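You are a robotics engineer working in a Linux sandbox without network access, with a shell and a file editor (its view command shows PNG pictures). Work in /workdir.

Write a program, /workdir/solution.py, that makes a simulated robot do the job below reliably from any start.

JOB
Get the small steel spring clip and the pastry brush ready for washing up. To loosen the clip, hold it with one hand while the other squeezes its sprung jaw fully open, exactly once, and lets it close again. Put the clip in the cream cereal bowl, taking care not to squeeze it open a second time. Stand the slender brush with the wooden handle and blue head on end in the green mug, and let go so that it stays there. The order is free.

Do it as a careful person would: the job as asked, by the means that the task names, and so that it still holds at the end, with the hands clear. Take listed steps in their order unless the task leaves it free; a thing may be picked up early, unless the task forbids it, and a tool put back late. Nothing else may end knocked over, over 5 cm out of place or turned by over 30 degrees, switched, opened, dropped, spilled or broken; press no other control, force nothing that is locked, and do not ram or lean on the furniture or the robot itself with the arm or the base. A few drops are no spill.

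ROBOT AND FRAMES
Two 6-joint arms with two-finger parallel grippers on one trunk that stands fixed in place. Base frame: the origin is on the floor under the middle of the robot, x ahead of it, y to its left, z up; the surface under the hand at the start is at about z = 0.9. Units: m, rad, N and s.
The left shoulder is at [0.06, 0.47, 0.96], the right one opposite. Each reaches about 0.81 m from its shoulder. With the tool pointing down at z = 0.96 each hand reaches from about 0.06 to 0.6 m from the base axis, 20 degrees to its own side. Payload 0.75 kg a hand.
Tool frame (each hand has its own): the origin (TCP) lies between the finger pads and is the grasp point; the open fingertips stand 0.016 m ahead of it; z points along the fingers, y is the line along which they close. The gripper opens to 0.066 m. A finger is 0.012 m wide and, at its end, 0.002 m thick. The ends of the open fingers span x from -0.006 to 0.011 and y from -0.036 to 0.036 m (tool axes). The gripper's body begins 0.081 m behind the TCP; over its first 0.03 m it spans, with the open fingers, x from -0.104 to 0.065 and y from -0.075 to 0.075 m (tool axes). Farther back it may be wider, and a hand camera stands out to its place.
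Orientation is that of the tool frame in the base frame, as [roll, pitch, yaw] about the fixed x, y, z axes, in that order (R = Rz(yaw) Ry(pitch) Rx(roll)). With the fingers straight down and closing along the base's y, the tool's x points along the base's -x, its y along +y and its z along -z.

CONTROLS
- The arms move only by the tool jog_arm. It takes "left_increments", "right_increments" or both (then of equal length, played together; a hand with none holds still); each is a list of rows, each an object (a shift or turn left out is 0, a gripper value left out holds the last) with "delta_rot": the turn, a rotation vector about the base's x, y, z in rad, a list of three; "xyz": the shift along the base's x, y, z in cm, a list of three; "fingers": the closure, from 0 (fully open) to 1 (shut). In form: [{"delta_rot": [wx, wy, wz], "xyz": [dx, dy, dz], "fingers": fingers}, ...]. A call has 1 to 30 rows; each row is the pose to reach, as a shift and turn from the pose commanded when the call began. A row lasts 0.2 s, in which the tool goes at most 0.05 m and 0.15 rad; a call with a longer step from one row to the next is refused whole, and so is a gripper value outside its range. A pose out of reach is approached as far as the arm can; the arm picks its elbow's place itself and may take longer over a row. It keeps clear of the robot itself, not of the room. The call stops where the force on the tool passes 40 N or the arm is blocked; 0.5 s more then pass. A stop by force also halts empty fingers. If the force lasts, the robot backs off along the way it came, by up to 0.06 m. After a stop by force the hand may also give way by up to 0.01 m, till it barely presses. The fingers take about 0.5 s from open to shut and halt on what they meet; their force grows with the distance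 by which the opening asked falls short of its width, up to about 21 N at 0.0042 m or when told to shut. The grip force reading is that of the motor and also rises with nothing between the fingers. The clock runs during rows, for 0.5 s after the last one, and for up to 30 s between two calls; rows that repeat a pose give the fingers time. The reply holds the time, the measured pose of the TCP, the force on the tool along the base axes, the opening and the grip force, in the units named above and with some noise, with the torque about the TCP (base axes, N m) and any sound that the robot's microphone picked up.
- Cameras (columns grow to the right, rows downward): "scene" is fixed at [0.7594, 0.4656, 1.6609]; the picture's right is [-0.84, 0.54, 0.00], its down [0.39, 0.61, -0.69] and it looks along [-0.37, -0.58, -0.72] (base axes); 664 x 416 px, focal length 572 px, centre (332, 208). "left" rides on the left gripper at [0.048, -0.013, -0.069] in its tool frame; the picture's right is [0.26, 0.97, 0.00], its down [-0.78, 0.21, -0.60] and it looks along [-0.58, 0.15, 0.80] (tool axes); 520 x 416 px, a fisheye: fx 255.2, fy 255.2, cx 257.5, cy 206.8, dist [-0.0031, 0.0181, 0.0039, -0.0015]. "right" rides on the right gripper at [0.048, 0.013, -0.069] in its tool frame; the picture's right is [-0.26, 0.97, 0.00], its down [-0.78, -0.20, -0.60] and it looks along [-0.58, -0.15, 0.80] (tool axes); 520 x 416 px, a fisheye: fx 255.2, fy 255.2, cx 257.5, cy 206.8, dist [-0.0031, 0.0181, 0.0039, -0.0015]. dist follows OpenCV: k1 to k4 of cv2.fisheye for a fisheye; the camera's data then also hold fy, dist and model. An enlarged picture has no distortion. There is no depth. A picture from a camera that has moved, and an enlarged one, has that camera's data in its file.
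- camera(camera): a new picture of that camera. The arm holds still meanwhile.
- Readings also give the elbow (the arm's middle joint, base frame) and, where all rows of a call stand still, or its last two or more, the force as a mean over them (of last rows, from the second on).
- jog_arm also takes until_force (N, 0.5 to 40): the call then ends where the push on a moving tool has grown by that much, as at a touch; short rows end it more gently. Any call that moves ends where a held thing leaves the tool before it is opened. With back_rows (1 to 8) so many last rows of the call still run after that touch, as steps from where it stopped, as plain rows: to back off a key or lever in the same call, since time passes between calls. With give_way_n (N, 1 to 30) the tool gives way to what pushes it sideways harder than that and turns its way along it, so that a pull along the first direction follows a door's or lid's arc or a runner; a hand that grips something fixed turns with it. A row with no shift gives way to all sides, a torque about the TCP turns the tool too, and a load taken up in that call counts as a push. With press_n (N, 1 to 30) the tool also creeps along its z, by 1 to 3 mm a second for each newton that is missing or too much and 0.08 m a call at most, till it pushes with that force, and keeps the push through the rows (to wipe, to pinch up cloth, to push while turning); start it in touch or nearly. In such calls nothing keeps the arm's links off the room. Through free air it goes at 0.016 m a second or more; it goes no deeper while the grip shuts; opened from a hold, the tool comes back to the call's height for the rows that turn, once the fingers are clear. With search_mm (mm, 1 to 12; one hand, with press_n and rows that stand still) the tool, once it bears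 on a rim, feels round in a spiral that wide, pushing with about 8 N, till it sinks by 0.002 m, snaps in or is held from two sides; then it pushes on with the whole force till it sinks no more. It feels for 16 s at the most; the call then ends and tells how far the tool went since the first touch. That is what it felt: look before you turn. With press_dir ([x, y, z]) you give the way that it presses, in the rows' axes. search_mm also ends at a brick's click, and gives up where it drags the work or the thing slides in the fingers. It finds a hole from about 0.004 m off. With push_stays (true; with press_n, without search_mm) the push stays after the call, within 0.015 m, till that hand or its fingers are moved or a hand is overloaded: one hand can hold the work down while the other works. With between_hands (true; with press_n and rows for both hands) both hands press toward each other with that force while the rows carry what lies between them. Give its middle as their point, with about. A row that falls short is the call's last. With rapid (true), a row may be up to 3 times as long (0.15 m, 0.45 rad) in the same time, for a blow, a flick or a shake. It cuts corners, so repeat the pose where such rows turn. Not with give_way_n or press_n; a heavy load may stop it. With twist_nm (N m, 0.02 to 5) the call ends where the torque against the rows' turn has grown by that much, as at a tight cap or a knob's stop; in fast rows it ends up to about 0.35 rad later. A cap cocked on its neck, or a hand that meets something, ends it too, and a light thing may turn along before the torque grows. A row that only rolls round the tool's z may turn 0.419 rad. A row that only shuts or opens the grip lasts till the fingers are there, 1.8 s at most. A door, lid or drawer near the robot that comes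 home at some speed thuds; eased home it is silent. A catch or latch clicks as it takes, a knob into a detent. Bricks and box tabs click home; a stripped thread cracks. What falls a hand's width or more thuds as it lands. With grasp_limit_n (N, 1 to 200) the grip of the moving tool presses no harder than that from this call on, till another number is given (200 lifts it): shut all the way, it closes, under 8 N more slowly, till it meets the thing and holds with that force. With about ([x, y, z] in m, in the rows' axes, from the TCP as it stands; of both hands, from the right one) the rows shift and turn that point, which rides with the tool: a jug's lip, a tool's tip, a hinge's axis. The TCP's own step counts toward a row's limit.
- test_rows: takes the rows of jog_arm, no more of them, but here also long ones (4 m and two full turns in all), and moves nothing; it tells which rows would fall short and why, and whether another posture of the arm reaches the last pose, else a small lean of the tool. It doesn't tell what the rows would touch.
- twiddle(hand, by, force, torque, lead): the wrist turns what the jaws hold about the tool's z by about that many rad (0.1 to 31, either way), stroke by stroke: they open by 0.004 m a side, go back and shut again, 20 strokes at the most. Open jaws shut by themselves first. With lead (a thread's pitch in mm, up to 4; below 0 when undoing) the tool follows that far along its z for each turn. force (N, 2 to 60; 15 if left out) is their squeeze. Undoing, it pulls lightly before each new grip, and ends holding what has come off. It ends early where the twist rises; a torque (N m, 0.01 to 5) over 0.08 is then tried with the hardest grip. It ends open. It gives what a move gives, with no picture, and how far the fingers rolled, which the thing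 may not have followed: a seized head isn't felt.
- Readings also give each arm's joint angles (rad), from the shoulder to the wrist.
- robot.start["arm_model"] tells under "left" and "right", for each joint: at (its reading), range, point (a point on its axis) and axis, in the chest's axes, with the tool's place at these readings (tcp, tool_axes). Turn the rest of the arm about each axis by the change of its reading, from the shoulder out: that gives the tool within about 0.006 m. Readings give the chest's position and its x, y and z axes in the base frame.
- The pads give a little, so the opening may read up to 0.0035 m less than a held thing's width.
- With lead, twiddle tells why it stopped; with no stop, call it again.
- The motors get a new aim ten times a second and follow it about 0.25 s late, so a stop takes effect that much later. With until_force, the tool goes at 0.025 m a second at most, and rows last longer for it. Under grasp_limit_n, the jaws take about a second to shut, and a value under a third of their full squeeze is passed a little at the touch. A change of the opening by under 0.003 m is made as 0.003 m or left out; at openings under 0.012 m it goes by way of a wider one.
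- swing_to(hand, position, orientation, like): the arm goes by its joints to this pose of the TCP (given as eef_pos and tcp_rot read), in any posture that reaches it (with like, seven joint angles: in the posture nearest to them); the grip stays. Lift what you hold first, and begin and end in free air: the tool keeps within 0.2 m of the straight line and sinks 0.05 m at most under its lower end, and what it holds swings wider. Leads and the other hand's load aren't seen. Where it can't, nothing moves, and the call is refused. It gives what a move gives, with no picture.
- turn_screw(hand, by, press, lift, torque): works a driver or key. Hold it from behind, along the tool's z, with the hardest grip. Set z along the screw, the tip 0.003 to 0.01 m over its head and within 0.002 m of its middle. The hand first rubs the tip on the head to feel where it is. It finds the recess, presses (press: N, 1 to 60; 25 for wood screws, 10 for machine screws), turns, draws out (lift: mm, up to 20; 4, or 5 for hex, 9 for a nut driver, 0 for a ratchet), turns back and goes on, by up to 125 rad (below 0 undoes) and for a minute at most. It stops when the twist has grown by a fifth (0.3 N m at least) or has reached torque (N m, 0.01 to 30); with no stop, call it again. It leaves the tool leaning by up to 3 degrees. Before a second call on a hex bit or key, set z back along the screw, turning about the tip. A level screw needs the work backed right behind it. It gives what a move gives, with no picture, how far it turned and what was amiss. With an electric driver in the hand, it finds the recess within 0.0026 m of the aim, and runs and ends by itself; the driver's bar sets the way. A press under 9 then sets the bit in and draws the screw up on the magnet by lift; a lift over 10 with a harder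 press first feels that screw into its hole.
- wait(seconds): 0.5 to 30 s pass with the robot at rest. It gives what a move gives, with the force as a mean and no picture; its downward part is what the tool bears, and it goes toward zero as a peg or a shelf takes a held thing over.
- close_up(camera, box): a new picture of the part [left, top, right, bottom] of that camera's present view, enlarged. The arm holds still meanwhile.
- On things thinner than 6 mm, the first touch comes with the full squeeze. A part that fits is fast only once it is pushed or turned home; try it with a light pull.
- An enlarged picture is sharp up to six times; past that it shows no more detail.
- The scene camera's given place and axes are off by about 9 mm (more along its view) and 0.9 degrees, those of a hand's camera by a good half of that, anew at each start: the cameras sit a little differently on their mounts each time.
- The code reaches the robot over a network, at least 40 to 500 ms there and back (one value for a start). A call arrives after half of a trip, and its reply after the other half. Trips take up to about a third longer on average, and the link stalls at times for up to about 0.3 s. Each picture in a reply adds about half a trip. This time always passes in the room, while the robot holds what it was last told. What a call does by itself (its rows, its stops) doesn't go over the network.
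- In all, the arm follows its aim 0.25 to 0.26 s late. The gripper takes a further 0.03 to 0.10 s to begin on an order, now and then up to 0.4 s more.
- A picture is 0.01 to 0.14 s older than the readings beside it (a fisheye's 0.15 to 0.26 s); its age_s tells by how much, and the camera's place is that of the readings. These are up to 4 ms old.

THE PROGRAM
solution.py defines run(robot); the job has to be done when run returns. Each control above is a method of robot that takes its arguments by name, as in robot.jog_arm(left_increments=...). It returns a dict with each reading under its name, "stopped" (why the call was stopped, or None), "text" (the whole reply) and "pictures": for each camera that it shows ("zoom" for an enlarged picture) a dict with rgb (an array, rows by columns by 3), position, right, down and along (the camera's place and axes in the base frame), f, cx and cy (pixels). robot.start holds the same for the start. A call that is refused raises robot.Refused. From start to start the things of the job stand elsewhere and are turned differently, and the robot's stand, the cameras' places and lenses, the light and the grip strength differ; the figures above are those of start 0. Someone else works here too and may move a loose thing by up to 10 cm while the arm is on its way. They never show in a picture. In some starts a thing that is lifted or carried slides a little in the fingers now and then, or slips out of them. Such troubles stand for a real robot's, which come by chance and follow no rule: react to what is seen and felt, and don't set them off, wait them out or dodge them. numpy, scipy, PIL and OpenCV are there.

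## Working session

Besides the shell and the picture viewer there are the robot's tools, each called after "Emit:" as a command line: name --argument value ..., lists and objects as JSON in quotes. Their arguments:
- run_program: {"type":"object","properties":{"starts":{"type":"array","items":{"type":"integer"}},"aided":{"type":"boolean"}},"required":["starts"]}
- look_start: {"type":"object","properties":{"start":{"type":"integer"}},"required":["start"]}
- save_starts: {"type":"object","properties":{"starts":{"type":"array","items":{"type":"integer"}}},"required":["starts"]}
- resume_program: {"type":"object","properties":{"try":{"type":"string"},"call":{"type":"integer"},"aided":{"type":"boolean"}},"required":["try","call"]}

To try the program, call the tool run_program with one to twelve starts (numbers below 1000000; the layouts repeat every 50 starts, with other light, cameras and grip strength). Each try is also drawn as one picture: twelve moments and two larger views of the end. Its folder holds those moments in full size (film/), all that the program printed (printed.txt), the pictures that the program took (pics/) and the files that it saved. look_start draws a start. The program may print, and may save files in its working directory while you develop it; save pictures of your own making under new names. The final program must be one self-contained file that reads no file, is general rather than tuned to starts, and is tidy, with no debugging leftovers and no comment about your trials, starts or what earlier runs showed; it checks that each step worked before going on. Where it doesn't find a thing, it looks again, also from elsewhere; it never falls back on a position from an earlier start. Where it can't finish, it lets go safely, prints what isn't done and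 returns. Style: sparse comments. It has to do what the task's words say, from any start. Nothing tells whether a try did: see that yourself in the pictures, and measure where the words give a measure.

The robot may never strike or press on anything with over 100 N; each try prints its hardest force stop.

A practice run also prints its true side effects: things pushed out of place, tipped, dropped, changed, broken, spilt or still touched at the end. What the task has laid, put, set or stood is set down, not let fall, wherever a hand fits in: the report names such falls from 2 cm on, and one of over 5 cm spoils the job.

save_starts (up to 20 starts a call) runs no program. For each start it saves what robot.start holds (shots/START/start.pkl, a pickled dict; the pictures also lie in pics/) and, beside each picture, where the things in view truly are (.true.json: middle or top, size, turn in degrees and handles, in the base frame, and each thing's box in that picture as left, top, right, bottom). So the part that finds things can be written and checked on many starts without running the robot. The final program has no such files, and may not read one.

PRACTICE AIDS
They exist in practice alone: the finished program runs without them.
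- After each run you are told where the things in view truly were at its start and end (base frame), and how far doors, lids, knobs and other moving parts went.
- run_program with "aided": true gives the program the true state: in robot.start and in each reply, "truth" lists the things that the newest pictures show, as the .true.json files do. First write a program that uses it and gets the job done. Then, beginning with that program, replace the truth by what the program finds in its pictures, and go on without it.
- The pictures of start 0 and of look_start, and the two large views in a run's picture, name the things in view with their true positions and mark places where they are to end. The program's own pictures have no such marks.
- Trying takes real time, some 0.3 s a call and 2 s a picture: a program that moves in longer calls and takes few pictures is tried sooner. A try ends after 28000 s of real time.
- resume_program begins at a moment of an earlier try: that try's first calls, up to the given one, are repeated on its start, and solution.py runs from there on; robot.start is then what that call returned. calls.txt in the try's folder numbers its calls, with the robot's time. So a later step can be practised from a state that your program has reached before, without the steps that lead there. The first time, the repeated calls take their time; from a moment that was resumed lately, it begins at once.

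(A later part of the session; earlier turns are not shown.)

```bash
cd /workdir/dev && cat src/a_kin.py src/b_view.py src/c_hand.py src/d_arm.py
```

```text
from functools import lru_cache

import cv2
import numpy as np
from scipy import ndimage
from scipy.optimize import least_squares
from scipy.spatial.distance import cdist
from scipy.spatial.transform import Rotation

UP = np.array([0.0, 0.0, 1.0])
SIDE = {"left": 1.0, "right": -1.0}
TABLE = 0.9
CELL = 0.005
GRID = np.dstack(list(np.mgrid[0.12:0.9:CELL, -0.75:0.75:CELL, TABLE:TABLE + 0.5]))  # the counter's plane
RANDOM = np.random.default_rng(0)


class Setback(Exception):
    """A step did not work out."""


# ---------------------------------------------------------------- geometry

def unit(v):
    return np.asarray(v, float) / (np.linalg.norm(v, axis=-1, keepdims=True) + 1e-12)


def rot(v):
    return cv2.Rodrigues(np.asarray(v, float))[0]


def rotvec(R):
    return Rotation.from_matrix(R).as_rotvec()


def rx(a):
    return rot([a, 0, 0])


def ry(a):
    return rot([0, a, 0])


def rz(a):
    return rot([0, 0, a])


def pose(R=np.eye(3), p=(0, 0, 0)):
    T = np.eye(4)
    T[:3, :3], T[:3, 3] = R, p
    return T


def inv(T):
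    return pose(T[:3, :3].T, -T[:3, :3].T @ T[:3, 3])


def apply(T, points):
    return np.asarray(points, float) @ T[:3, :3].T + T[:3, 3]


def shifted(T, by):
    return pose(T[:3, :3], T[:3, 3] + by)


def gap(A, B):
    """Distance and angle between two poses."""
    cos = (np.sum(A[:3, :3] * B[:3, :3]) - 1) / 2
    return np.linalg.norm(A[:3, 3] - B[:3, 3]), np.arccos(np.clip(cos, -1, 1))


def between(A, B, s):
    turn = rot(s * rotvec(B[:3, :3] @ A[:3, :3].T))
    return pose(turn @ A[:3, :3], A[:3, 3] + s * (B[:3, 3] - A[:3, 3]))


def through(R, point, place):
    """The pose with this orientation that brings a point of its own to a place."""
    return pose(R, place - R @ point)


def heading(v):
    return np.arctan2(v[1], v[0])


def placed(T, spheres):
    return np.c_[apply(T, spheres[:, :3]), spheres[:, 3]]


def ring(radius, height, angles):
    return np.c_[radius * np.cos(angles), radius * np.sin(angles), np.full(len(angles), height)]


def box(low, high):
    return np.stack(np.meshgrid(*zip(low, high)), -1).reshape(-1, 3)


def best_of(found):
    return max(list(found) + [(None, 0.0)], key=lambda f: f[1])


def cheapest(cost, low, high, draws=400, steps=150):
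    """Random search within bounds, then small steps from the best: parameters (or None) and cost."""
    low, high = np.array(low, float), np.array(high, float)
    best, least = None, np.inf
    for k in range(draws + steps):
        x = RANDOM.uniform(low, high)
        if k >= draws and best is not None:
            size = 0.12 * 0.1 ** ((k - draws) / steps)
            x = np.clip(best + RANDOM.normal(0, size * (high - low)) * (RANDOM.random(len(x)) < 0.5), low, high)
        value = cost(x)
        if value < least:
            best, least = x, value
    return best, least


# -------------------------------------------------------------- kinematics

class Kinematics:
    """A waist, two parallel joints and a spherical wrist."""

    def __init__(self, model, chest):
        used = [0, 1, 3, 4, 5, 6]
        points = np.array(model["point"]) + chest
        self.limits = np.array(model["range"])[used]
        self.sign = np.sign(model["axis"][0][2])
        self.shoulder = points[1]
        upper = points[3] - points[1]
        self.upper = np.linalg.norm(upper)
        self.fore = np.linalg.norm(points[5] - points[3])
        self.hand = np.linalg.norm(np.array(model["tcp"]) + chest - points[5])
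        ahead = rz(self.sign * model["at"][0])[:, 0]
        self.bend = np.arctan2(upper @ ahead, upper[2]) - model["at"][1]
        self.skew = np.eye(3)  # turns the hand from how it is read to how it is seen to stand

    def links(self, q):
        waist = rz(self.sign * q[0])
        elbow = self.shoulder + self.upper * (waist @ ry(q[1] + self.bend))[:, 2]
        fore = waist @ ry(q[1] + q[2])
        return elbow, elbow + self.fore * fore[:, 2], fore

    def forward(self, q):
        _, wrist, fore = self.links(q)
        R = fore @ rz(self.sign * q[3]) @ ry(q[4]) @ rz(self.sign * q[5])
        return pose(self.skew @ R, wrist + self.hand * R[:, 2])

    def inverse(self, T, spare=1.0):
        """Joints for a pose, clear of the limits, a stretched arm and a straight wrist; else None."""
        R = self.skew.T @ T[:3, :3]
        d = T[:3, 3] - self.hand * R[:, 2] - self.shoulder
        span = np.linalg.norm(d)
        if not 0.14 < span < self.upper + self.fore - 0.004 - 0.010 * spare or np.hypot(d[0], d[1]) < 0.08:
            return None
        waist, slope = heading(d), np.arctan2(np.hypot(d[0], d[1]), d[2])
        a = np.arccos((self.upper ** 2 + span ** 2 - self.fore ** 2) / (2 * self.upper * span))
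        b = np.arccos((self.fore ** 2 + span ** 2 - self.upper ** 2) / (2 * self.fore * span))
        lift = slope - a - self.bend
        W = (rz(waist) @ ry(slope + b)).T @ R
        q = np.array([self.sign * waist, lift, slope + b - lift, self.sign * np.arctan2(W[1, 2], W[0, 2]),
                      np.arccos(np.clip(W[2, 2], -1, 1)), self.sign * np.arctan2(W[2, 1], -W[2, 0])])
        return q if self.allows(q, spare) else None

    def allows(self, q, spare=0.0):
        margin = 0.02 + 0.05 * spare
        folded = 0.65 * np.cos(q[4]) + 0.76 * np.sin(q[4]) * np.cos(q[5])  # the hand's bracket against the forearm
        return (np.all(q > self.limits[:, 0] + margin) and np.all(q < self.limits[:, 1] - margin)
                and q[4] > 0.1 + 0.15 * spare and folded > -0.85 + 0.05 * spare)

# ---------------------------------------------------------------- pictures

def sample(image, uv, border=cv2.BORDER_CONSTANT):
    """Bilinear values of an image at an array of pixel positions."""
    flat = np.asarray(uv, np.float32).reshape(-1, 2)
    count = len(flat)
    flat = np.pad(flat, ((0, -count % 512), (0, 0))).reshape(-1, 512, 2)
    values = cv2.remap(image, flat, None, cv2.INTER_LINEAR, borderMode=border)
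    return values.reshape((-1,) + image.shape[2:])[:count].reshape(uv.shape[:-1] + image.shape[2:])


class View:
    """A picture and its camera; a hand's view also knows the tool's pose."""

    def __init__(self, picture):
        self.rgb = np.ascontiguousarray(picture["rgb"], np.uint8)
        self.height, self.width = self.rgb.shape[:2]
        axes = np.c_[picture["right"], picture["down"], picture["along"]]
        self.camera = pose(Rotation.from_matrix(axes).as_matrix(), picture["position"])
        self.f = float(picture["f"])
        self.centre = np.array([picture["cx"], picture["cy"]], float) - 0.5
        self.dist = picture["dist"] if picture.get("model") == "fisheye" else None
        self.tool = None
        self.free = np.ones(self.rgb.shape[:2], np.float32)
        if self.dist is not None:
            rows, cols = np.indices(self.free.shape)
            self.free[np.hypot(cols - self.centre[0], rows - self.centre[1]) > 1.03 * self.f] = 0
        self._slopes = self._tints = None

    def _bent(self, angle):
        return angle * (1 + np.polyval(np.r_[self.dist[::-1], 0], angle ** 2))

    def project(self, points, camera=None):
        camera = self.camera if camera is None else camera
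        d = (np.asarray(points) - camera[:3, 3]) @ camera[:3, :3]
        if self.dist is None:
            return self.centre + self.f * d[..., :2] / np.maximum(d[..., 2:], 1e-3)
        r = np.linalg.norm(d[..., :2], axis=-1, keepdims=True) + 1e-12
        return self.centre + self.f * d[..., :2] / r * self._bent(np.minimum(np.arctan2(r, d[..., 2:]), 1.6))

    def rays(self, uv):
        d = (np.asarray(uv, float) - self.centre) / self.f
        if self.dist is None:
            return unit(np.concatenate([d, np.ones_like(d[..., :1])], -1)) @ self.camera[:3, :3].T
        r = np.linalg.norm(d, axis=-1, keepdims=True) + 1e-12
        angles = np.linspace(0, 1.5, 300)
        angle = np.interp(r, self._bent(angles), angles)
        return np.concatenate([d / r * np.sin(angle), np.cos(angle)], -1) @ self.camera[:3, :3].T

    def on_plane(self, uv, z):
        rays = self.rays(uv)
        return self.camera[:3, 3] + rays * (z - self.camera[2, 3]) / np.minimum(rays[..., 2:], -0.05)

    def grounded(self, T):
        """A pose seen from afar, moved along the line of sight onto the counter."""
        ray = T[:3, 3] - self.camera[:3, 3]
        return shifted(T, ray * (TABLE - T[2, 3]) / ray[2])

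    def scale(self, point):
        """Pixels per metre at a point."""
        d = np.asarray(point) - self.camera[:3, 3]
        depth = np.linalg.norm(d, axis=-1) if self.dist is not None else d @ self.camera[:3, 2]
        return self.f / np.maximum(depth, 0.01)

    def sees(self, points):
        return sample(self.free, self.project(points)) > 0.99

    def slopes(self):
        """The brightness gradient, in units of what stands out from the grain."""
        if self._slopes is None:
            grey = np.sqrt(cv2.cvtColor(self.rgb.astype(np.float32), cv2.COLOR_RGB2GRAY) + 12)
            grey = cv2.GaussianBlur(grey, (0, 0), 0.6)
            g = np.dstack([cv2.Scharr(grey, cv2.CV_32F, 1, 0), cv2.Scharr(grey, cv2.CV_32F, 0, 1)]) / 32
            self._slopes = g / np.float32(0.09 + 2.0 * np.median(np.abs(g)))
        return self._slopes

    def tints(self):
        """How cream, green, blue and wooden each pixel is; differences hardly depend on the colour cast."""
        if self._tints is None:
            logs = np.log(cv2.GaussianBlur(self.rgb.astype(np.float32), (0, 0), 0.7) + 10)
            mix = np.float32([[0.6, 0.8, -0.5], [-1.2, 1.5, -0.3], [-0.7, 0, 0.7], [1.2, -0.2, -1.0]])
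            self._tints = logs @ mix.T / np.float32(0.2)
        return self._tints


def settle(view, T, match, pivot, reaches, freedom):
    """Pulls a model onto the picture; freedom is the covariance of its turn about the pivot and its shift."""
    stiffness, moved = np.linalg.inv(freedom), np.zeros(6)
    for reach in reaches:
        hinge = apply(T, pivot)
        reach = max(2.0, reach * view.scale(hinge))
        points, n, s, response = match(T, reach)
        best = np.argmax(response * (1 - 0.35 * (s / reach) ** 2), 1)
        offset, strength, uv = s[best], response[np.arange(len(best)), best].clip(0, 1), view.project(points)
        G = np.stack([((view.project(points + 1e-4 * e) - uv) * n).sum(1) / 1e-4 for e in np.eye(3)], 1)
        J, x = np.c_[np.cross(points - hinge, G), G], np.zeros(6)
        for k in range(6):
            w = strength ** 2 / (1 + ((offset - J @ x) / max(0.8, reach * 0.7 ** k)) ** 2) / max(1.0, 0.3 * reach) ** 2
            x = np.linalg.solve(J.T @ (J * w[:, None]) + stiffness, J.T @ (w * offset) - stiffness @ moved)
        moved += x
        T = pose(rot(x[:3]), hinge + x[3:] - rot(x[:3]) @ hinge) @ T
    return T


def leeway(tilt, spin, shift):
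    return np.diag([tilt, tilt, spin, shift, shift, shift]) ** 2


def lattice(view, place, shift, step, depths):
    """Places around one, spaced finely across the line of sight."""
    ray = unit(place - view.camera[:3, 3])
    a, across = unit(np.cross(ray, view.camera[:3, 0])), np.arange(-shift, shift + 1e-6, step)
    return place + np.stack(np.meshgrid(across, across, depths), -1).reshape(-1, 3) @ [a, np.cross(ray, a), ray]


def peaks(chart, cells, least):
    """The places on the counter where a chart is highest within so many cells, the highest first."""
    highest = (chart == ndimage.maximum_filter(chart, cells)) & (chart > least)
    return GRID[highest][np.argsort(-chart[highest])]


def frame(view, points, margin, camera=None):
    """A box of a camera's picture around points."""
    padded = np.reshape(points, (-1, 1, 3)) + margin * np.r_[np.eye(3), -np.eye(3)]
    uv = view.project(padded.reshape(-1, 3), camera)
    size = np.array([view.width, view.height])
    low, high = np.clip(uv.min(0), 0, size), np.clip(uv.max(0), 0, size)
    half = np.clip((high - low) / 2, 45, 190)
    half = np.maximum(half, 0.6 * half.max())
    middle = np.clip((low + high) / 2, half, size - half)
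    return [int(v) for v in np.r_[middle - half, middle + half]]

# ------------------------------------------------------ the hand and its camera

OPENING = 0.066
TIP = np.array([0.0025, 0.0, 0.016])  # the middle of the fingertips in the tool frame
MOUNT = {hand: pose(Rotation.from_matrix(np.array([[0.256 * s, 0.9667, 0.0], [-0.7757, 0.2054 * s, -0.5967],
                                                   [-0.5768, 0.1528 * s, 0.8024]]).T).as_matrix(),
                    [0.0478, -0.0127 * s, -0.0704]) for hand, s in SIDE.items()}
# Cross sections of a finger: z, half width, inner and outer face.
FINGER = np.array([[16, 5.0, 0.5, 1.6], [-24, 15.5, 3.2, 15.0], [-38, 19.5, 4.0, 20.0]]) / 1000
KNUCKLE = np.array([[-38, 19.5, 4.0, 20.0], [-46, 29.0, 4.0, 22.0], [-54, 31.0, 4.0, 24.0],
                    [-62, 25.0, 4.0, 26.0], [-78, 25.0, 4.0, 36.0]]) / 1000


def finger_corners(sections, width, side):
    return np.array([[TIP[0] + e * half, side * (width / 2 + y), z]
                     for z, half, inner, outer in sections for e in (1, -1) for y in (inner, outer)])


def hide(view, corners, margin=3):
    """Marks what lies behind a convex part as not in view."""
    mix = np.linspace(0, 1, 5)[:, None, None, None]
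    points = (mix * corners[None, :, None] + (1 - mix) * corners[None, None]).reshape(-1, 3)
    points = points[(points - view.camera[:3, 3]) @ view.camera[:3, 2] > 0.003]
    if len(points) > 3:
        hull = cv2.convexHull(view.project(points).astype(np.int32))
        cv2.fillConvexPoly(view.free, hull, 0)
        cv2.polylines(view.free, [hull], True, 0, 2 * margin + 1)


def hide_fingers(view, tool, width, sides=(1, -1)):
    for side in sides:
        for sections in (FINGER, KNUCKLE):
            hide(view, apply(tool, finger_corners(sections, width, side)))


@lru_cache(maxsize=None)
def hand_spheres(width):
    """The hand as spheres in the tool frame: x, y, z, radius."""
    balls = []
    for side in (1, -1):
        for z, half, y, r in ((15, 4, 1, 1), (9, 5, 2, 2), (2, 5.5, 4, 3), (-7, 7, 5.5, 4.5), (-18, 8.5, 8, 6),
                              (-32, 11, 11, 8), (-48, 18, 13, 11), (-66, 15, 20, 14)):
            balls += [[2.5 + e * half, side * (500 * width + y), z, r] for e in (-1, 0, 1)]
    balls += [[x, y, z, 15] for x in (-14, 12) for y in (-54, -36, -18, 0, 18, 36, 54) for z in (-93, -112)]
    balls += [[52, y, -76, 17] for y in (-12, 12)] + [[36, 0, -105, 18], [-45, 0, -122, 20]]
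    balls += [[x, y, z, 17] for x, z in ((-72, -119), (-93, -109)) for y in (-10, 10)]
    balls += [[0, 0, z, 36] for z in (-135, -165, -200)]
    return np.array(balls) / 1000


def finger_outline(width):
    points, tangents = [], []
    for side in (1, -1):
        c = finger_corners(FINGER, width, side)
        for a, b, count in ((c[1], c[5], 14), (c[0], c[2], 10), (c[2], c[6], 14)):
            points += [a + t * (b - a) for t in np.linspace(0.08, 0.85, count)]
            tangents += [unit(b - a)] * count
    return np.array(points), np.array(tangents)


def normals(view, points, tangents, camera=None):
    t = unit(view.project(points + 0.001 * tangents, camera) - view.project(points, camera))
    return np.stack([-t[..., 1], t[..., 0]], -1)


def nearest_edges(view, uv, n, reach):
    """Offset and strength of the clearest edge along each normal."""
    s = np.arange(-reach, reach + 0.1, 0.25)
    t = np.c_[n[:, 1], -n[:, 0]]
    at = uv[:, None] + n[:, None] * s[None, :, None]
    g = np.mean([sample(view.slopes(), at + k * t[:, None]) for k in (-2, -1, 0, 1, 2)], 0)
    g = ndimage.gaussian_filter1d(np.abs((g * n[:, None]).sum(-1)), 2, axis=1)
    best = np.argmax(g * (1 - 0.5 * (s / reach) ** 2), 1)
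    return s[best], np.tanh(g[np.arange(len(uv)), best])


def fit_mount(view, hand, width):
    """Where the camera sits on the hand, from the outline of the open fingers."""
    points, tangents = finger_outline(width)
    n = normals(view, points, tangents, MOUNT[hand])
    blur = view.f / 200
    soft = cv2.GaussianBlur(view.slopes(), (0, 0), blur) * blur
    steps = np.arange(-0.018, 0.0181, 0.0012)
    shifts = np.stack(np.meshgrid(steps, steps, steps), -1).reshape(-1, 3)
    g = sample(soft, view.project(points[None] - shifts[:, None], MOUNT[hand]))
    x = np.r_[shifts[np.argmax(np.tanh(np.abs((g * n).sum(-1))).mean(1))], 0, 0, 0]

    def mount(x):
        return pose(rot(x[3:]) @ MOUNT[hand][:3, :3], MOUNT[hand][:3, 3] + x[:3])

    for reach in (6, 4, 2.5):
        uv = view.project(points, mount(x))
        offset, weight = nearest_edges(view, uv, n, reach)
        x = least_squares(lambda x: np.r_[weight * (((view.project(points, mount(x)) - uv) * n).sum(1) - offset),
                                          x[3:] / [0.006, 0.001, 0.006]],
                          x, loss="soft_l1", f_scale=0.7, x_scale=0.001).x
    offset, weight = nearest_edges(view, view.project(points, mount(x)), n, 3)
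    agree = ((np.abs(offset) < 1.3) & (weight > 0.35)).reshape(2, -1).mean(1)
    return mount(x), agree.min()



# -------------------------------------------------------------------- arms

PLAY = np.array([0.004, 0.028, 0.010, 0.005, 0.004, 0.004])  # the command that friction swallows at a reversal, rad


class Arm:
    def __init__(self, robot, hand):
        self.robot, self.hand = robot, hand
        self.kin = Kinematics(robot.start["arm_model"][hand], np.array(robot.start["chest position"]))
        self.read(robot.start)
        self.command, self.play, self.lag, self.way = self.q.copy(), PLAY.copy(), np.zeros(6), np.zeros(6)
        self.other = None
        self.load, self.grip = None, None  # what is held, and its pose in the tool frame
        self.mishaps = 0  # setbacks since the load was taken
        self.way_out = None  # a pose in free air, while the hand is close to something
        self.floor = TABLE  # the counter's height, as this hand last saw it
        self.mount, self.mount_match, self.skew_doubt = MOUNT[hand], 0.4, 0.07 ** 2 * np.eye(2)
        self.lens = View(robot.start["pictures"][hand])
        self.calibrate(robot.start["pictures"][hand])

    @property
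    def tool(self):
        return self.kin.forward(self.q)

    def read(self, reply):
        self.q = np.array(reply[self.hand + "_joint angles"])[[0, 1, 3, 4, 5, 6]]
        self.width = reply[self.hand + "_gripper_width"]

    def spheres(self, q, width=None):
        """The hand and the arm at these joints; without a width, as they are and with the load."""
        T, (elbow, wrist, _) = self.kin.forward(q), self.kin.links(q)
        links = np.r_[np.linspace(wrist, elbow, 8), [(elbow + self.kin.shoulder) / 2 + 0.05 * UP]]
        parts = [placed(T, hand_spheres(round(width or self.width, 3))), np.c_[links, np.full(len(links), 0.04)]]
        if self.load and width is None:
            parts.append(placed(T @ self.grip, BODIES[self.load]))
        return np.concatenate(parts)

    def follow(self, path, speed=1.0, widths=None):
        """Goes through joint waypoints, leading each joint by its friction. Returns why it stopped, if it did."""
        rows, start, last, aim = [], self.q, self.q, self.command
        middle, lead = self.lag - self.way * self.play / 2, self.command - self.q
        for k, q in enumerate(path):
            lead = np.clip(lead + 12 * (q - last), np.minimum(lead, middle - self.play / 2),
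                           np.maximum(lead, middle + self.play / 2))
            fine = [self.kin.forward(aim + s * (q + lead - aim)) for s in np.linspace(0, 1, 7)]
            steps = np.array([gap(a, b) for a, b in zip(fine, fine[1:])]) / [0.04, 0.135]
            shares = np.linspace(0, 1, int(6 * steps.max() / speed) + 2)
            if k == len(path) - 1:
                shares = np.r_[shares[:-1], 1 - shares[1] * np.array([0.45, 0.15, 0, 0, 0])]
            rows += [(aim + s * (q + lead - aim), widths and widths[k]) for s in shares[1:]]
            last, aim = q, q + lead
        stopped = None
        while rows and not stopped:
            stopped, rows = self.send(rows[:30]), rows[30:]
        turned = np.ptp([start, *path], axis=0) > np.abs(last - start) + 0.004
        self.learn_friction(np.where(turned, 0.0, self.q - start))
        self.way = np.where(turned, np.sign(lead - middle), self.way)
        self.lag = np.where(turned, self.command - self.q + middle - lead + self.way * self.play / 2, self.lag)
        if stopped:
            self.lag, self.way = np.zeros(6), np.zeros(6)
        return stopped

    def learn_friction(self, moved):
        lag, way = self.command - self.q, np.sign(moved) * (np.abs(moved) > 0.0025)
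        swallowed = (self.lag - lag) * self.way
        if np.abs(moved).max() < 0.12 and lag.any():
            self.play = np.where(way * self.way < 0, 0.75 * self.play + 0.22 * swallowed, self.play)
            self.play = np.where((way == 0) & (swallowed > self.play), 1.05 * swallowed, self.play)
            self.play = np.clip(self.play, 0.5 * PLAY, PLAY * [2.5, 1.6, 2, 1.3, 1.3, 1.3])
        self.lag = np.where((way != 0) | (swallowed < 0), lag, self.lag)
        self.way = np.where(way != 0, way, self.way)

    def send(self, rows):
        origin, increments = self.kin.forward(self.command), []
        for q, width in rows:
            T = self.kin.forward(q)
            row = {"xyz": (100 * (T[:3, 3] - origin[:3, 3])).tolist(),
                   "delta_rot": (rotvec(T[:3, :3] @ origin[:3, :3].T) @ self.kin.skew).tolist()}
            if width is not None:
                row["fingers"] = float(np.clip(1 - width / OPENING, 0, 1))
            increments.append(row)
        reply = self.robot.jog_arm(**{self.hand + "_increments": increments})
        self.read(reply)
        self.other.read(reply)
        self.command = rows[-1][0]
        if reply["stopped"]:
            self.command, self.lag, self.way = self.q.copy(), np.zeros(6), np.zeros(6)
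        return reply["stopped"]

    def line(self, A, B, spare=0.0, step=0.02):
        """Joint waypoints along a straight line, or None."""
        count = int(max(np.array(gap(A, B)) / [step, 4 * step])) + 1
        path = [self.kin.inverse(A, -0.35)]
        for k in range(count):
            q = self.kin.inverse(between(A, B, (k + 1) / count), spare)
            if q is None or (path[-1] is not None and np.abs(q - path[-1]).max() > 0.9):
                return None
            path.append(q)
        return path[1:]

    def check_load(self):
        if self.load and self.width < 0.003:
            lost, self.load = self.load, None
            raise Setback("the %s has left the %s hand" % (lost, self.hand))

    def move(self, plan, speed):
        """Follows the path that plan() gives, and goes on if the load only stirred in the fingers."""
        for _ in range(4):
            path = plan()
            if path is None:
                raise Setback("the %s arm has no way to its next pose" % self.hand)
            stopped = self.follow(path, speed)
            self.check_load()
            if not stopped:
                return
            if "held thing" not in stopped:
                break
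        raise Setback("the %s arm was stopped: %s" % (self.hand, stopped))

    def go(self, T, speed=0.4, within=1.0, trims=3):
        """Moves along a straight line and trims what is left."""
        for _ in range(1 + trims):
            self.move(lambda: self.line(self.tool, T, -0.3), speed)
            if gap(self.tool, T)[0] < within:
                break
        note('go', self.hand, 1e3 * (self.tool - T)[:3, 3])  #D
        if gap(self.tool, T)[0] > 0.02:
            raise Setback("the %s hand did not get where it was sent" % self.hand)

    def touch_down(self, T):
        """Sinks through this pose until the counter holds the hand up, and takes the pressure off."""
        held_up = 0.0
        for depth in (0.002, 0.005, 0.008, 0.011):
            aim = shifted(T, -depth * UP)
            self.go(aim, 0.25)
            self.lag = self.lag + self.q - self.kin.inverse(aim, -0.35)
            held_up = max(0.0, held_up + (self.tool - aim)[2, 3])
            if held_up > 0.0025:
                break
        self.send([(self.q + self.lag - 0.55 * self.way * self.play, None)] * 2)

    def set_width(self, width, rows=1):
        self.send([(self.command, w) for w in np.linspace(self.width, width, rows + 1)[1:]] + [(self.command, width)] * 3)

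    def release(self, width):
        self.load = None
        for _ in range(3):
            if self.width < width - 0.004:
                self.set_width(width, 4)

    def calibrate(self, picture):
        if self.mount_match < 0.85 and self.width > 0.06:
            mount, match = fit_mount(View(picture), self.hand, self.width)
            if match > self.mount_match:
                self.mount, self.mount_match = mount, match

    def window(self):
        """A view in the tool frame that tells what is left to see past the fingers, open or with their load."""
        view = View(self.robot.start["pictures"][self.hand])
        view.camera = self.mount
        hide_fingers(view, np.eye(4), self.width if self.load else OPENING)
        if self.load:
            hide(view, apply(self.grip, BODIES[self.load][:, :3]), 12)
        return view

    def view_of(self, picture):
        view = View(picture)
        read = view.camera @ inv(MOUNT[self.hand])
        view.tool = pose(self.kin.skew @ read[:3, :3], read[:3, 3])
        view.camera = view.tool @ self.mount
        hide_fingers(view, view.tool, self.width)
        return view

    def look(self):
        picture = self.robot.camera(camera=self.hand)["pictures"][self.hand]
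        self.calibrate(picture)
        return self.view_of(picture)

    def zoom(self, points, margin):
        part = frame(self.lens, points, margin, self.tool @ self.mount)
        return self.view_of(self.robot.close_up(camera=self.hand, box=part)["pictures"]["zoom"])

    def level(self, view, found):
        """Learns the hand's skew from things that stand on the counter; returns the correction for this view."""
        rows, values = [], []
        for name, T in found.items():
            middle = SOLIDS[name].bounds.mean(0)
            place, doubt = apply(T, middle), max(1.0, 700 / view.scale(T[:3, 3])) ** 2
            rows.append(np.cross(place - view.tool[:3, 3], UP)[:2] / (0.014 * doubt))
            values.append((TABLE + max(middle[2], 0.005) - place[2]) / (0.014 * doubt))
            if name != "brush":
                rows += list(np.eye(2) / (0.02 * doubt))
                values += list(np.cross(T[:3, 2], UP)[:2] / (0.02 * doubt))
        if not rows:
            return np.eye(4)
        rows = np.array(rows)
        self.skew_doubt = np.linalg.inv(np.linalg.inv(self.skew_doubt + 0.008 ** 2 * np.eye(2)) + rows.T @ rows)
        turn = rot(np.r_[self.skew_doubt @ rows.T @ values, 0])
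        self.kin.skew = turn @ self.kin.skew
        correction = through(turn, view.tool[:3, 3], view.tool[:3, 3])
        view.tool, view.camera = correction @ view.tool, correction @ view.camera
        return correction


class SceneCamera:
    def __init__(self, robot):
        self.robot, self.lens = robot, View(robot.start["pictures"]["scene"])

    def look(self):
        return View(self.robot.camera(camera="scene")["pictures"]["scene"])

    def zoom(self, points, margin):
        return View(self.robot.close_up(camera="scene", box=frame(self.lens, points, margin))["pictures"]["zoom"])
```

```bash
cd /workdir/dev && cat src/e_clip.py src/f_solid.py src/g_room.py
```

```text
# ---------------------------------------------------------- seeing the clip
# The clip's frame, as it rests lever up: origin under the coil, x toward the hook, z up.

WIRE = 0.00078
COIL = np.array([0.0, 0.0, 0.0089])
HOOK = np.array([0.0585, 0.0, 0.0085])
JAW_TRAVEL = np.radians(44)
CLIP_BODY = np.array([[-2, 5.7, 4.4], [-20, 5.8, 0.7], [-19.7, -5.6, 0.7], [7.6, -4.2, 6.1], [61.4, -5.6, 13.7],
                      [63.6, -5.6, 12.4], [64.1, -5.6, 9], [63.2, -5.5, 6.5], [54.5, -5.3, 2.5], [50.6, -4.1, 1.2],
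                      [48.4, -0.3, 0.4], [50.3, 3.6, 1.1], [54.3, 5.1, 2.5], [63.2, 5.5, 6.6], [64, 5.6, 9.5],
                      [63.4, 5.6, 12.6], [61.4, 5.6, 14], [4.3, -1.3, 5.6]]) / 1000
CLIP_LEVER = np.array([[-21.5, 5.9, 3.9], [-21.3, -5.6, 3.3], [9.4, 4.4, 40.8], [11.3, -1, 41.9],
                       [9.6, -7.6, 38.6], [-4.4, 4.1, 12.5]]) / 1000
CLIP_CORNERS = np.r_[CLIP_BODY, CLIP_LEVER]
RESTS = [np.eye(3), rx(np.radians(86.6)), rx(np.radians(-92.3))]  # lever up, and on either side
COIL_TURNS = 0.004 * np.array([[np.cos(16 * t), t, np.sin(16 * t)] for t in np.linspace(-1, 1, 150)])


def clip_wire(step, opened=0.0):
    """Points along the wire, their directions and their part: 0 jaw, 1 stem, 2 hook, 3 lever."""
    points, tangents, parts = [], [], []
    for line in (CLIP_BODY, (CLIP_LEVER - COIL) @ ry(opened).T + COIL):
        for a, b in zip(line, line[1:]):
            count = max(1, round(np.linalg.norm(b - a) / step))
            for t in (np.arange(count) + 0.5) / count:
                points.append(a + t * (b - a))
                tangents.append(unit(b - a))
                parts.append(np.digitize(points[-1][0], [0.0, 0.047]) if line is CLIP_BODY else 3)
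    return np.array(points), np.array(tangents), np.array(parts)


def wire_response(view, points, tangents, reach):
    """How much the picture looks like a wire, at offsets across each model point."""
    uv, scale = view.project(points), view.scale(points.mean(0))
    nearness = view.scale(points)[:, None] / scale
    t = view.project(points + 0.001 * tangents) - uv
    usable = view.sees(points) & (np.linalg.norm(t / nearness, axis=1) > 0.0003 * scale)
    t = unit(t)
    n = np.c_[-t[:, 1], t[:, 0]]
    half = round(2 * (WIRE * scale + 0.8))
    s = 0.5 * np.arange(-int(2 * reach) - 3 * half, int(2 * reach) + 3 * half + 1)
    at = (uv[:, None] + (n * nearness)[:, None] * s[None, :, None]).astype(np.float32)
    along = (max(1.5, 0.0008 * scale) * t[:, None]).astype(np.float32)
    g = sum(cv2.remap(view.slopes(), at + k * along, None, cv2.INTER_LINEAR) for k in (-1, 0, 1)) / 3
    g = (g[..., 0] * n[:, :1] + g[..., 1] * n[:, 1:]).astype(np.float32)
    busy = np.tanh(cv2.dilate(np.abs(g), np.ones((1, 3))))
    inner = cv2.blur(busy, (2 * half + 1, 1))
    outer = (cv2.blur(busy, (4 * half + 1, 1)) * (4 * half + 1) - inner * (2 * half + 1)) / (2 * half)
    window = np.ones((1, 2 * half + 1))
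    two_sided = np.tanh(1.5 * np.minimum(cv2.dilate(g, window), cv2.dilate(-g, window)).clip(0))
    response = cv2.GaussianBlur((inner - 0.6 * outer) * two_sided, (5, 1), 1.0)[:, 3 * half:-3 * half]
    return n / nearness, s[3 * half:-3 * half], response * usable[:, None], usable


def coil_match(view, T):
    """How much busier the picture is on the coil than around it."""
    inside, beside = (apply(T, COIL + k * COIL_TURNS) for k in (1.0, 2.0))
    if view.sees(inside).mean() < 0.7:
        return np.nan
    inside, beside = (np.tanh(0.7 * np.linalg.norm(sample(view.slopes(), view.project(p)), axis=1))
                      for p in (inside, beside))
    return inside.mean() - np.quantile(beside, 0.3)


def clip_score(view, T, wire):
    """The match of the whole clip; its worst part in view counts extra."""
    points, tangents, parts = wire
    *_, response, usable = wire_response(view, apply(T, points), tangents @ T[:3, :3].T, 1.0)
    if usable.mean() < 0.25:
        return 0.0
    values, coil = response.max(1), coil_match(view, T)
    each = [values[usable & (parts == k)].mean() for k in range(4) if np.sum(usable & (parts == k)) > 7]
    score = 0.5 * values[usable].mean() + 0.4 * np.nanmin(each + [coil + 0.15]) + 0.1 * np.nan_to_num(coil, nan=min(each))
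    return score * min(1.0, 0.4 + view.sees(apply(T, points)).mean())


def fit_clip(view, T, wire, turn):
    def match(T, reach):
        points = apply(T, wire[0])
        return (points,) + wire_response(view, points, wire[1] @ T[:3, :3].T, reach)[:3]

    T = settle(view, T, match, HOOK, (0.003, 0.002, 0.002, 0.0015, 0.001), leeway(turn, turn, 0.02))
    return T, clip_score(view, T, wire)


def stroke(direction, half):
    kernel = np.zeros((2 * half + 1, 2 * half + 1), np.uint8)
    ends = np.round(half + half * np.array([direction, -direction])).astype(int).tolist()
    return cv2.line(kernel, ends[0], ends[1], 1)


def line_maps(view, scale):
    """Thin lines in eight directions, spread by the search's tolerance."""
    maps = []
    for angle in np.arange(8) * np.pi / 8:
        t = np.array([np.cos(angle), np.sin(angle)], np.float32)
        n = np.array([-t[1], t[0]])
        along = stroke(t, max(3, int(0.0015 * scale))).astype(np.float32)
        g = cv2.filter2D(view.slopes() @ n, -1, along / along.sum())
        across = stroke(n, round(WIRE * scale + 1.1))
        maps.append(np.tanh(1.3 * np.minimum(cv2.dilate(g, across), cv2.dilate(-g, across)).clip(0)) * view.free)
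    maps = np.array(maps)
    r = max(1, round(0.0014 * scale))
    disc = cv2.getStructuringElement(cv2.MORPH_ELLIPSE, (2 * r + 1, 2 * r + 1))
    spread = [cv2.GaussianBlur(cv2.dilate(m, disc), (0, 0), 0.6 * r) for m in (maps - 0.6 * np.roll(maps, 4, 0)).clip(0)]
    spread = np.array([m - 0.7 * cv2.blur(m, (14 * r + 1, 14 * r + 1)) for m in spread])
    return np.pad(spread[:, 1:-1, 1:-1], ((0, 0), (1, 1), (1, 1))), cv2.GaussianBlur(maps.mean(0), (0, 0), 0.002 * scale)


def search_clip(view, turns, places, keep, turn=0.05):
    """The best match among these orientations with the coil at these places: pose, score."""
    places = places[view.sees(places)]
    if not len(places):
        return None, 0.0
    scale = float(np.median(view.scale(places)))
    maps, busy = line_maps(view, scale)
    wide = 2 * int(0.008 * scale) + 1
    busy = busy * (busy > 0.6 * cv2.dilate(busy, np.ones((wide, wide))))
    places = places[np.argsort(-sample(busy, view.project(places)))[:1500]]
    points, tangents, _ = clip_wire(0.006)
    axes = view.camera[:3, :3]
    origins = ((places - view.camera[:3, 3]) @ axes).astype(np.float32)
    scores = []
    for R in turns:
        local, d = ((points - COIL) @ R.T @ axes).astype(np.float32), (tangents @ R.T @ axes).astype(np.float32)
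        z = np.maximum(origins[:, None, 2] + local[:, 2], 0.01)
        x, y = (origins[:, None, 0] + local[:, 0]) / z, (origins[:, None, 1] + local[:, 1]) / z
        way = np.rint(np.arctan2(d[:, 1] - y * d[:, 2], d[:, 0] - x * d[:, 2]) * (8 / np.pi)).astype(int) & 7
        col = np.clip(view.f * x + float(view.centre[0] + 0.5), 0, view.width - 1).astype(int)
        row = np.clip(view.f * y + float(view.centre[1] + 0.5), 0, view.height - 1).astype(int)
        scores.append(maps[way, row, col].mean(1))
    scores, wire, found = np.array(scores), clip_wire(0.0015), []
    for _ in range(keep):
        i, j = np.unravel_index(np.argmax(scores), scores.shape)
        alike = np.einsum("nij,ij->n", turns, turns[i]) > 1 + 2 * np.cos(0.2)
        scores[np.ix_(alike, np.linalg.norm(places - places[j], axis=1) < 0.005)] = -1
        found.append(fit_clip(view, through(turns[i], COIL, places[j]), wire, turn))
    return polish_clip(view, best_of(found)[0], wire, turn)


def polish_clip(view, T, wire, turn):
    """Refits from other distances and pitches, which one picture tells apart least."""
    if T is None:
        return None, 0.0
    ray = apply(T, HOOK) - view.camera[:3, 3]
    starts = [shifted(T @ through(ry(pitch), HOOK, HOOK), further * ray)
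              for pitch in (-0.12, -0.06, 0, 0.06, 0.12) for further in (-0.04, 0, 0.04)]
    return best_of(fit_clip(view, start, wire, turn) for start in starts)


def tangles(view):
    """Places on the counter with lines of many directions in plain surroundings, the clearest first."""
    g = view.slopes() / np.sqrt(1 + np.sum(view.slopes() ** 2, 2, keepdims=True))
    xx, yy, xy = (cv2.GaussianBlur(g[..., i] * g[..., j], (0, 0), 2.0) for i, j in ((0, 0), (1, 1), (0, 1)))
    uv = view.project(GRID + 0.01 * UP)
    free = sample(cv2.erode(view.free, np.ones((7, 7))), uv)
    spots = (cv2.GaussianBlur(sample(xx + yy - np.hypot(xx - yy, 2 * xy), uv) * free, (0, 0), 2)
             - 0.8 * cv2.GaussianBlur(sample(xx + yy, uv) * free, (0, 0), 12))
    within = (np.abs(GRID[..., 0] - 0.46) < 0.28) & (np.abs(GRID[..., 1]) < 0.6)
    return peaks(spots * within, 21, 0.0)


def find_clip(view, floor=TABLE):
    """The clip at rest, anywhere in an enlarged picture: pose, score."""
    step = max(2, int(0.0016 * view.scale(view.on_plane([view.width / 2, view.height / 2], floor))))
    uv = np.mgrid[0:view.width:step, 0:view.height:step].reshape(2, -1).T
    places = np.concatenate([view.on_plane(uv, floor + height) for height in (0.003, 0.017)])
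    turns = np.array([rz(a) @ rest for rest in RESTS + [ry(0.17)] for a in np.radians(np.arange(0, 360, 4))])
    return search_clip(view, turns, places, 10)


def track_clip(view, T, shift, swing, axis, turn=0.05):
    """The clip near an expected pose, shifted or swung about an axis: pose, score."""
    coil = apply(T, COIL)
    places = lattice(view, coil, shift, 0.0015, np.linspace(-shift, shift, 2 * int(shift / 0.006) + 1))
    turns = np.array([rot(k * axis) @ T[:3, :3] for k in np.linspace(-swing, swing, 2 * int(swing / 0.05) + 1)])
    return best_of([polish_clip(view, T, clip_wire(0.0015), turn), search_clip(view, turns, places, 4, turn)])


def track_jaw(view, T):
    """The clip between the squeezing fingers: its pose, the share of its travel that the jaw has gone, score."""
    found = []
    for share in np.linspace(0, 1, 7):
        wire = clip_wire(0.0015, share * JAW_TRAVEL)
        for pitch in (-0.16, -0.08, 0, 0.08, 0.16):
            fitted, score = fit_clip(view, T @ through(ry(pitch), HOOK, HOOK), wire, 0.012)
            found.append((fitted, share, score))
    return max(found, key=lambda f: f[2])


# ------------------------------------------- seeing the bowl, the mug and the brush
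# A vessel's frame stands under its middle. The brush's lies at the bristles' end, x pointing out, y across.

CREAM, GREEN, BLUE, WOOD = range(4)
BOWL = np.array([[33, 0], [33, 5], [46, 12], [57, 23], [66, 36], [72, 51], [75, 66.5]]) / 1000  # radius, height
MUG = np.array([[34, 0], [37.5, 3], [38.1, 8], [39.2, 94]]) / 1000
BRUSH = np.array([[-197, 8.8, 3.7], [-160, 8.2, 3.7], [-120, 8.3, 3.7], [-90, 9.8, 3.7], [-61, 12.9, 3.7],
                  [-60, 17.3, 5.5], [0, 17.8, 4.5]]) / 1000  # place, half width, half thickness


def silhouette(profile, eye, count):
    """Evenly spread points of a convex vessel's outline, and their outward normals."""
    cloud = np.concatenate([ring(r, z, np.arange(72) * np.pi / 36) for r, z in profile])
    along = unit(cloud.mean(0) - eye)
    across = unit(np.cross(along, [1.0, 0.01, 0.0]))
    flat = (cloud - eye) @ np.c_[across, np.cross(along, across)] / ((cloud - eye) @ along)[:, None]
    hull = cv2.convexHull(np.float32(1000 * flat), returnPoints=False)[:, 0]
    hull = np.r_[hull, hull[0]]
    run = np.r_[0, np.cumsum(np.linalg.norm(np.diff(flat[hull], axis=0), axis=1))]
    at = np.arange(count) * run[-1] / count
    points = np.stack([np.interp(at, run, c) for c in cloud[hull].T], 1)
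    out = unit(np.cross(np.roll(points, 1, 0) - np.roll(points, -1, 0), points - eye))
    return points, out * np.sign(np.sum(out * (points - cloud.mean(0))))


def bowl_outline(eye):
    return silhouette(BOWL, eye, 72) + (np.full(72, CREAM),)


def mug_outline(eye):
    points, out = silhouette(MUG, eye, 64)
    side = points[:, 2] < MUG[-1, 1] - 0.003
    lip = ring(0.0375, 0.095, heading(eye) + np.linspace(-1.25, 1.25, 22))
    inward = unit(np.cross(np.cross(UP, lip), lip - eye))
    return np.r_[points[side], lip], np.r_[out[side], inward], np.full(side.sum() + len(lip), GREEN)


def brush_outline(eye):
    x = np.tile(np.r_[np.arange(-0.192, -0.064, 0.008), np.arange(-0.054, -0.006, 0.007)], 2)
    axis = x[:, None] * [1.0, 0, 0]
    out = unit(np.cross([1.0, 0, 0], eye - axis)) * np.repeat([1, -1], len(x) // 2)[:, None]
    half = np.stack([0 * x] + [np.interp(x, BRUSH[:, 0], BRUSH[:, k]) for k in (1, 2)], 1)
    points = axis + np.tanh(6 * out) * (half - 0.0035).clip(0) + 0.0035 * out
    facing, t = np.sign(eye), np.linspace(-1, 1, 7)[:, None]
    edge_on = abs(eye[1]) > 3 * abs(eye[2])
    row = t * [0, 0, 0.0035] + facing * [0, 0.017, 0] if edge_on else t * [0, 0.012, 0] + facing * [0, 0, 0.004]
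    cap = ring(1.0, 0.0, np.pi + np.linspace(-0.9, 0.9, 9) * abs(unit(eye)[2]))
    points = np.r_[points, [-0.0015, 0, 0] - facing[0] * row, [-0.0595, 0, 0] + row[1:-1:2], [-0.1975, 0, 0] + 0.0085 * cap]
    out = np.r_[out, [[1.0, 0, 0]] * 7, [[-1.0, 0, 0]] * 3, cap]
    return points, out, np.where(points[:, 0] > -0.061, BLUE, WOOD)


def around(chart, radius):
    """For each cell of the counter, a chart's values on a circle about it."""
    shifts = np.rint(ring(radius / CELL, 0, np.arange(24) * np.pi / 12)[:, :2]).astype(int)
    return np.array([np.roll(chart, shift, (0, 1)) for shift in shifts])


class Solid:
    """A thing known by its outline, inside which a tint is stronger than outside."""

    def __init__(self, outline, tint, anchor, radii, bounds, sure):
        self.outline, self.tint, self.anchor, self.radii = outline, tint, np.array(anchor), radii
        self.bounds, self.sure = bounds, sure

    def headings(self, view, place):
        """The orientations worth trying: for the brush, those that have wood behind the head."""
        if self.tint != BLUE:
            return [np.eye(3)]
        angles = np.radians(np.arange(0, 360, 3))
        along = place - np.linspace(0.04, 0.15, 12)[:, None, None] * ring(1, 0, angles)
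        wood = sample(view.tints(), view.project(along), cv2.BORDER_REPLICATE)[..., WOOD].mean(0)
        return [rz(a) for a in angles[np.argsort(ndimage.uniform_filter1d(wood, 13, mode="wrap") - wood)[:10]]]

    def edges(self, view, T, reach):
        points, out, tints = self.outline(apply(inv(T), view.camera[:3, 3]))
        points, out = apply(T, points), out @ T[:3, :3].T
        uv, n = view.project(points), normals(view, points, unit(np.cross(out, points - view.camera[:3, 3])))
        s = np.arange(-int(2 * reach) - 4, int(2 * reach) + 5) / 2
        values = sample(view.tints(), uv[:, None] + n[:, None] * s[None, :, None], cv2.BORDER_REPLICATE)
        values = values[np.arange(len(uv)), :, tints]
        if WOOD in tints:  # the hanging hole looks more wooden than the handle
            values[tints == WOOD] = values[tints == WOOD].clip(max=np.median(np.quantile(values[tints == WOOD], 0.8, 1)))
        step = sum(values[:, 4 - k:len(s) - 4 - k] - values[:, 4 + k:len(s) - 4 + k] for k in (2, 3, 4)) / 3
        return points, n, s[4:-4], step * view.sees(points)[:, None], tints

    def fit(self, view, T, tilt=0.03):
        """The pose pulled onto the picture, and the share of the outline that agrees."""
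        T = settle(view, T, lambda T, reach: self.edges(view, T, reach)[:4], self.bounds.mean(0),
                   (0.008, 0.005, 0.003, 0.002, 0.0015), leeway(tilt, 0.15, 0.03))
        points, _, s, step, tints = self.edges(view, T, 5)
        close = np.abs(s[np.argmax(step, 1)]) <= 1.3 + 0.0004 * view.scale(points)
        agree, seen = np.tanh(2 * step.max(1).clip(0)) * close, view.sees(points)
        shares = [agree[tints == k].sum() / np.sum(0.3 + 0.7 * seen[tints == k])
                  for k in np.unique(tints) if seen[tints == k].mean() > 0.2] or [0.0]
        return T, 0.7 * min(shares) + 0.3 * max(shares)

    def search(self, view, turns, place, shift, deep, tilt=0.03, anchor=None):
        """The best match among these orientations with the anchor near a place."""
        anchor = self.anchor if anchor is None else anchor
        places, best = lattice(view, place, shift, 0.005, [-deep, 0, deep]), (-9, None)
        for R in turns:
            points, out, tints = self.outline((view.camera[:3, 3] - place) @ R + anchor)
            uv = [view.project(places[:, None] + (points + d * out - anchor) @ R.T) for d in (-0.004, 0.005)]
            step = np.subtract(*[sample(view.tints(), u)[:, np.arange(len(tints)), tints] for u in uv])
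            scores = (np.tanh(step) * sample(view.free, uv[0]) * sample(view.free, uv[1])).mean(1)
            if scores.max() > best[0]:
                best = scores.max(), through(R, anchor, places[np.argmax(scores)])
        return self.fit(view, best[1], tilt)

    def find(self, view):
        """The thing at rest on the counter, anywhere in the picture: pose, score."""
        uv, image, (inner, outer) = view.project(GRID + self.anchor[2] * UP), view.tints()[..., self.tint], self.radii
        free, tint = sample(view.free, uv), sample(image, uv) / (1 if self.tint == CREAM else 3)
        seen, cues = around(free, inner) * around(free, outer), [np.tanh(around(tint, inner) - around(tint, outer))]
        if self.tint == CREAM:  # on a glaring counter only the rim stands out
            edge = np.tanh(sample(cv2.morphologyEx(image, cv2.MORPH_GRADIENT, np.ones((5, 5))), uv))
            cues.append(around(edge, BOWL[-1, 0]) - (around(edge, inner) + around(edge, outer)) / 2)
        places = np.concatenate([peaks(cv2.GaussianBlur((cue * seen).mean(0), (0, 0), 1.0), 9, 0.15)[:5] for cue in cues])
        found = [self.search(view, self.headings(view, place), place, 0.4 * outer, 0.025)
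                 for place in places + self.anchor[2] * UP]
        return best_of((T, score) for T, score in found if abs(T[2, 3] - TABLE) < 0.07 and self.shown(view, T) > 0.5)

    def shown(self, view, T):
        return view.sees(apply(T, self.outline(apply(inv(T), view.camera[:3, 3]))[0])).mean()

    def locate(self, view, expected):
        """The thing where it is expected, else nearby if beyond doubt: pose (or None), score."""
        found, middle = [], self.bounds.mean(0)
        if expected is not None and self.shown(view, expected) > 0.2:
            turns = [rz(a) @ expected[:3, :3] for a in ((-0.1, -0.05, 0, 0.05, 0.1) if self.tint == BLUE else [0])]
            found = [self.fit(view, expected), self.search(view, turns, apply(expected, self.anchor), 0.025, 0.015)]
            found = [(T, score) for T, score in found if score > 0.28 + 0.27 * self.shown(view, T)]
        if best_of(found)[1] < self.sure:
            T, score = self.find(view)
            jump = None if T is None or expected is None else np.linalg.norm(apply(T - expected, middle))
            if score > self.sure and (jump is None or jump < 0.17):
                return T, score
            if self.tint == CREAM and score > 0.58 and jump is not None and jump < 0.125:  # no like thing fits that close
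                found.append((T, score))
        return best_of(found)


SOLIDS = {
    "bowl": Solid(bowl_outline, CREAM, [0, 0, 0.062], (0.064, 0.088), ring(0.075, 0.06, np.arange(8) * np.pi / 4), 0.72),
    "mug": Solid(mug_outline, GREEN, [0, 0, 0.025], (0.015, 0.075), box([-0.03, -0.03, 0], [0.03, 0.03, 0.095]), 0.7),
    "brush": Solid(brush_outline, BLUE, [-0.03, 0, 0], (0.01, 0.04), box([-0.206, -0.015, 0], [0, 0.015, 0]), 0.72)}


# ---------------------------------------------------------------- the room

def trace(corners):
    return np.concatenate([np.linspace(a, b, int(np.hypot(*np.subtract(b, a)) / 3) + 2)
                           for a, b in zip(corners, corners[1:])]) / 1000


# The middle of each vessel's wall, as radius and height; the mug's handle may be on any side.
WALLS = {"bowl": trace([(0, 6), (33, 6.5), (45, 13.5), (55.5, 24.3), (64, 37), (70, 51.6), (73, 66)]),
         "mug": trace([(0, 93), (37, 93), (42, 83), (64, 83), (76, 68), (72, 42), (37, 15), (37, 0)])}
BODIES = {"clip": np.array([[*p, 0.001 + 0.15 * max(0, p[2] - 0.015)] for p in [*clip_wire(0.012)[0], *CLIP_CORNERS]]),
          "brush": np.array([[x, 0, 0, 0.007] for x in np.arange(-0.2, -0.06, 0.01)]
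                            + [[x, y, 0, 0.006] for x in np.arange(-0.055, 0, 0.01) for y in (-0.012, 0.012)])}
GRIPS = {"clip": HOOK, "brush": np.array([-0.145, 0.0, 0.0])}
CLUTTER = TABLE + 0.115  # above the crockery


def grip_height(name, T):
    return 0.005 if name == "brush" else HOOK[2] if T[2, 2] > 0.7 else 0.0065


def at_rest(name, T):
    """A seen pose, set level."""
    if name in WALLS:
        R, point = np.eye(3), WALLS[name][:, 1].max() * UP
    else:
        rests = RESTS if name == "clip" else [np.eye(3), rx(np.pi)]
        R, point = rz(heading(T[:3, 0])) @ max(rests, key=lambda rest: rest[2] @ T[2, :3]), GRIPS[name]
    return through(R, point, apply(T, point))


def headroom(spheres):
    """How far parts stay above the crockery, which is taller toward the wall, and ahead of the robot's mast."""
    above = spheres[:, 2] - CLUTTER - 0.5 * (spheres[:, 0] - 0.62).clip(0)
    return np.min(np.minimum(above, np.hypot(spheres[:, 0], spheres[:, 1]) - 0.1) - spheres[:, 3])


def apart(a, b):
    return np.min(cdist(a[:, :3], b[:, :3]) - a[:, 3:] - b[:, 3])


class Room:
    """Where the things of the job were last seen, and where the counter was seen to be bare."""

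    def __init__(self):
        self.things = {}
        self.bare = np.zeros(GRID.shape[:2], bool)
        self.space = self.unknown = np.zeros(GRID.shape[:2])

    def chart(self, view):
        uv = view.project(GRID)
        seen = (sample(view.free, uv) > 0.99) & (view.scale(GRID) > 450)
        near = seen & (np.abs(GRID[..., 0] - 0.4) < 0.12) & (np.abs(GRID[..., 1]) < 0.35)
        if near.sum() < 500:
            return
        tints = sample(view.tints(), uv)
        edges = sample(cv2.dilate(np.linalg.norm(view.slopes(), axis=2), np.ones((3, 3))), uv)
        plain = seen & (edges < 1.0) & (np.abs(tints - np.median(tints[near], 0)) < [3.0, 0.9, 0.7, 1.1]).all(2)
        labels, count = ndimage.label(ndimage.binary_opening(plain, iterations=2))
        sizes = np.bincount(labels[near], minlength=count + 1)
        self.bare |= (labels > 0) & (sizes[labels] > 250)
        self.refresh()

    def refresh(self):
        self.space = CELL * ndimage.distance_transform_edt(ndimage.binary_closing(self.bare))
        low = self.bare | ((np.cumsum(self.bare, 0) == 0) & (GRID[..., 0] < 0.35))
        for name in set(BODIES) & set(self.things):
            spots = apply(self.things[name], BODIES[name][::3, :3])
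            low |= cdist(GRID.reshape(-1, 3)[:, :2], spots[:, :2]).min(1).reshape(low.shape) < 0.035
        self.unknown = ndimage.uniform_filter(ndimage.binary_dilation(
            ndimage.binary_opening(~low, iterations=4), iterations=4).astype(float), 5)

    @staticmethod
    def read(chart, points):
        cells = np.rint((np.asarray(points)[..., :2] - GRID[0, 0, :2]) / CELL).astype(int)
        return chart[tuple(np.clip(cells, 0, np.array(chart.shape) - 1).T)]

    def clearance(self, spheres, ignore=()):
        """The least distance from parts to the known things."""
        least = 1.0
        for name, T in self.things.items():
            if name in ignore:
                continue
            if name in WALLS:
                d = spheres[:, :3] - T[:3, 3]
                distance = cdist(np.c_[np.hypot(d[:, 0], d[:, 1]), d[:, 2]], WALLS[name]).min(1)
                least = min(least, np.min(distance - spheres[:, 3]) - 0.0025)
            else:
                least = min(least, apart(spheres, placed(T, BODIES[name])))
        return least

    def risk(self, spheres):
        """How deep the bulky parts dip to where unknown things may stand."""
        bulky = spheres[spheres[:, 3] > 0.012]
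        return np.max((CLUTTER - bulky[:, 2] + bulky[:, 3]).clip(0) * self.read(self.unknown, bulky))
```

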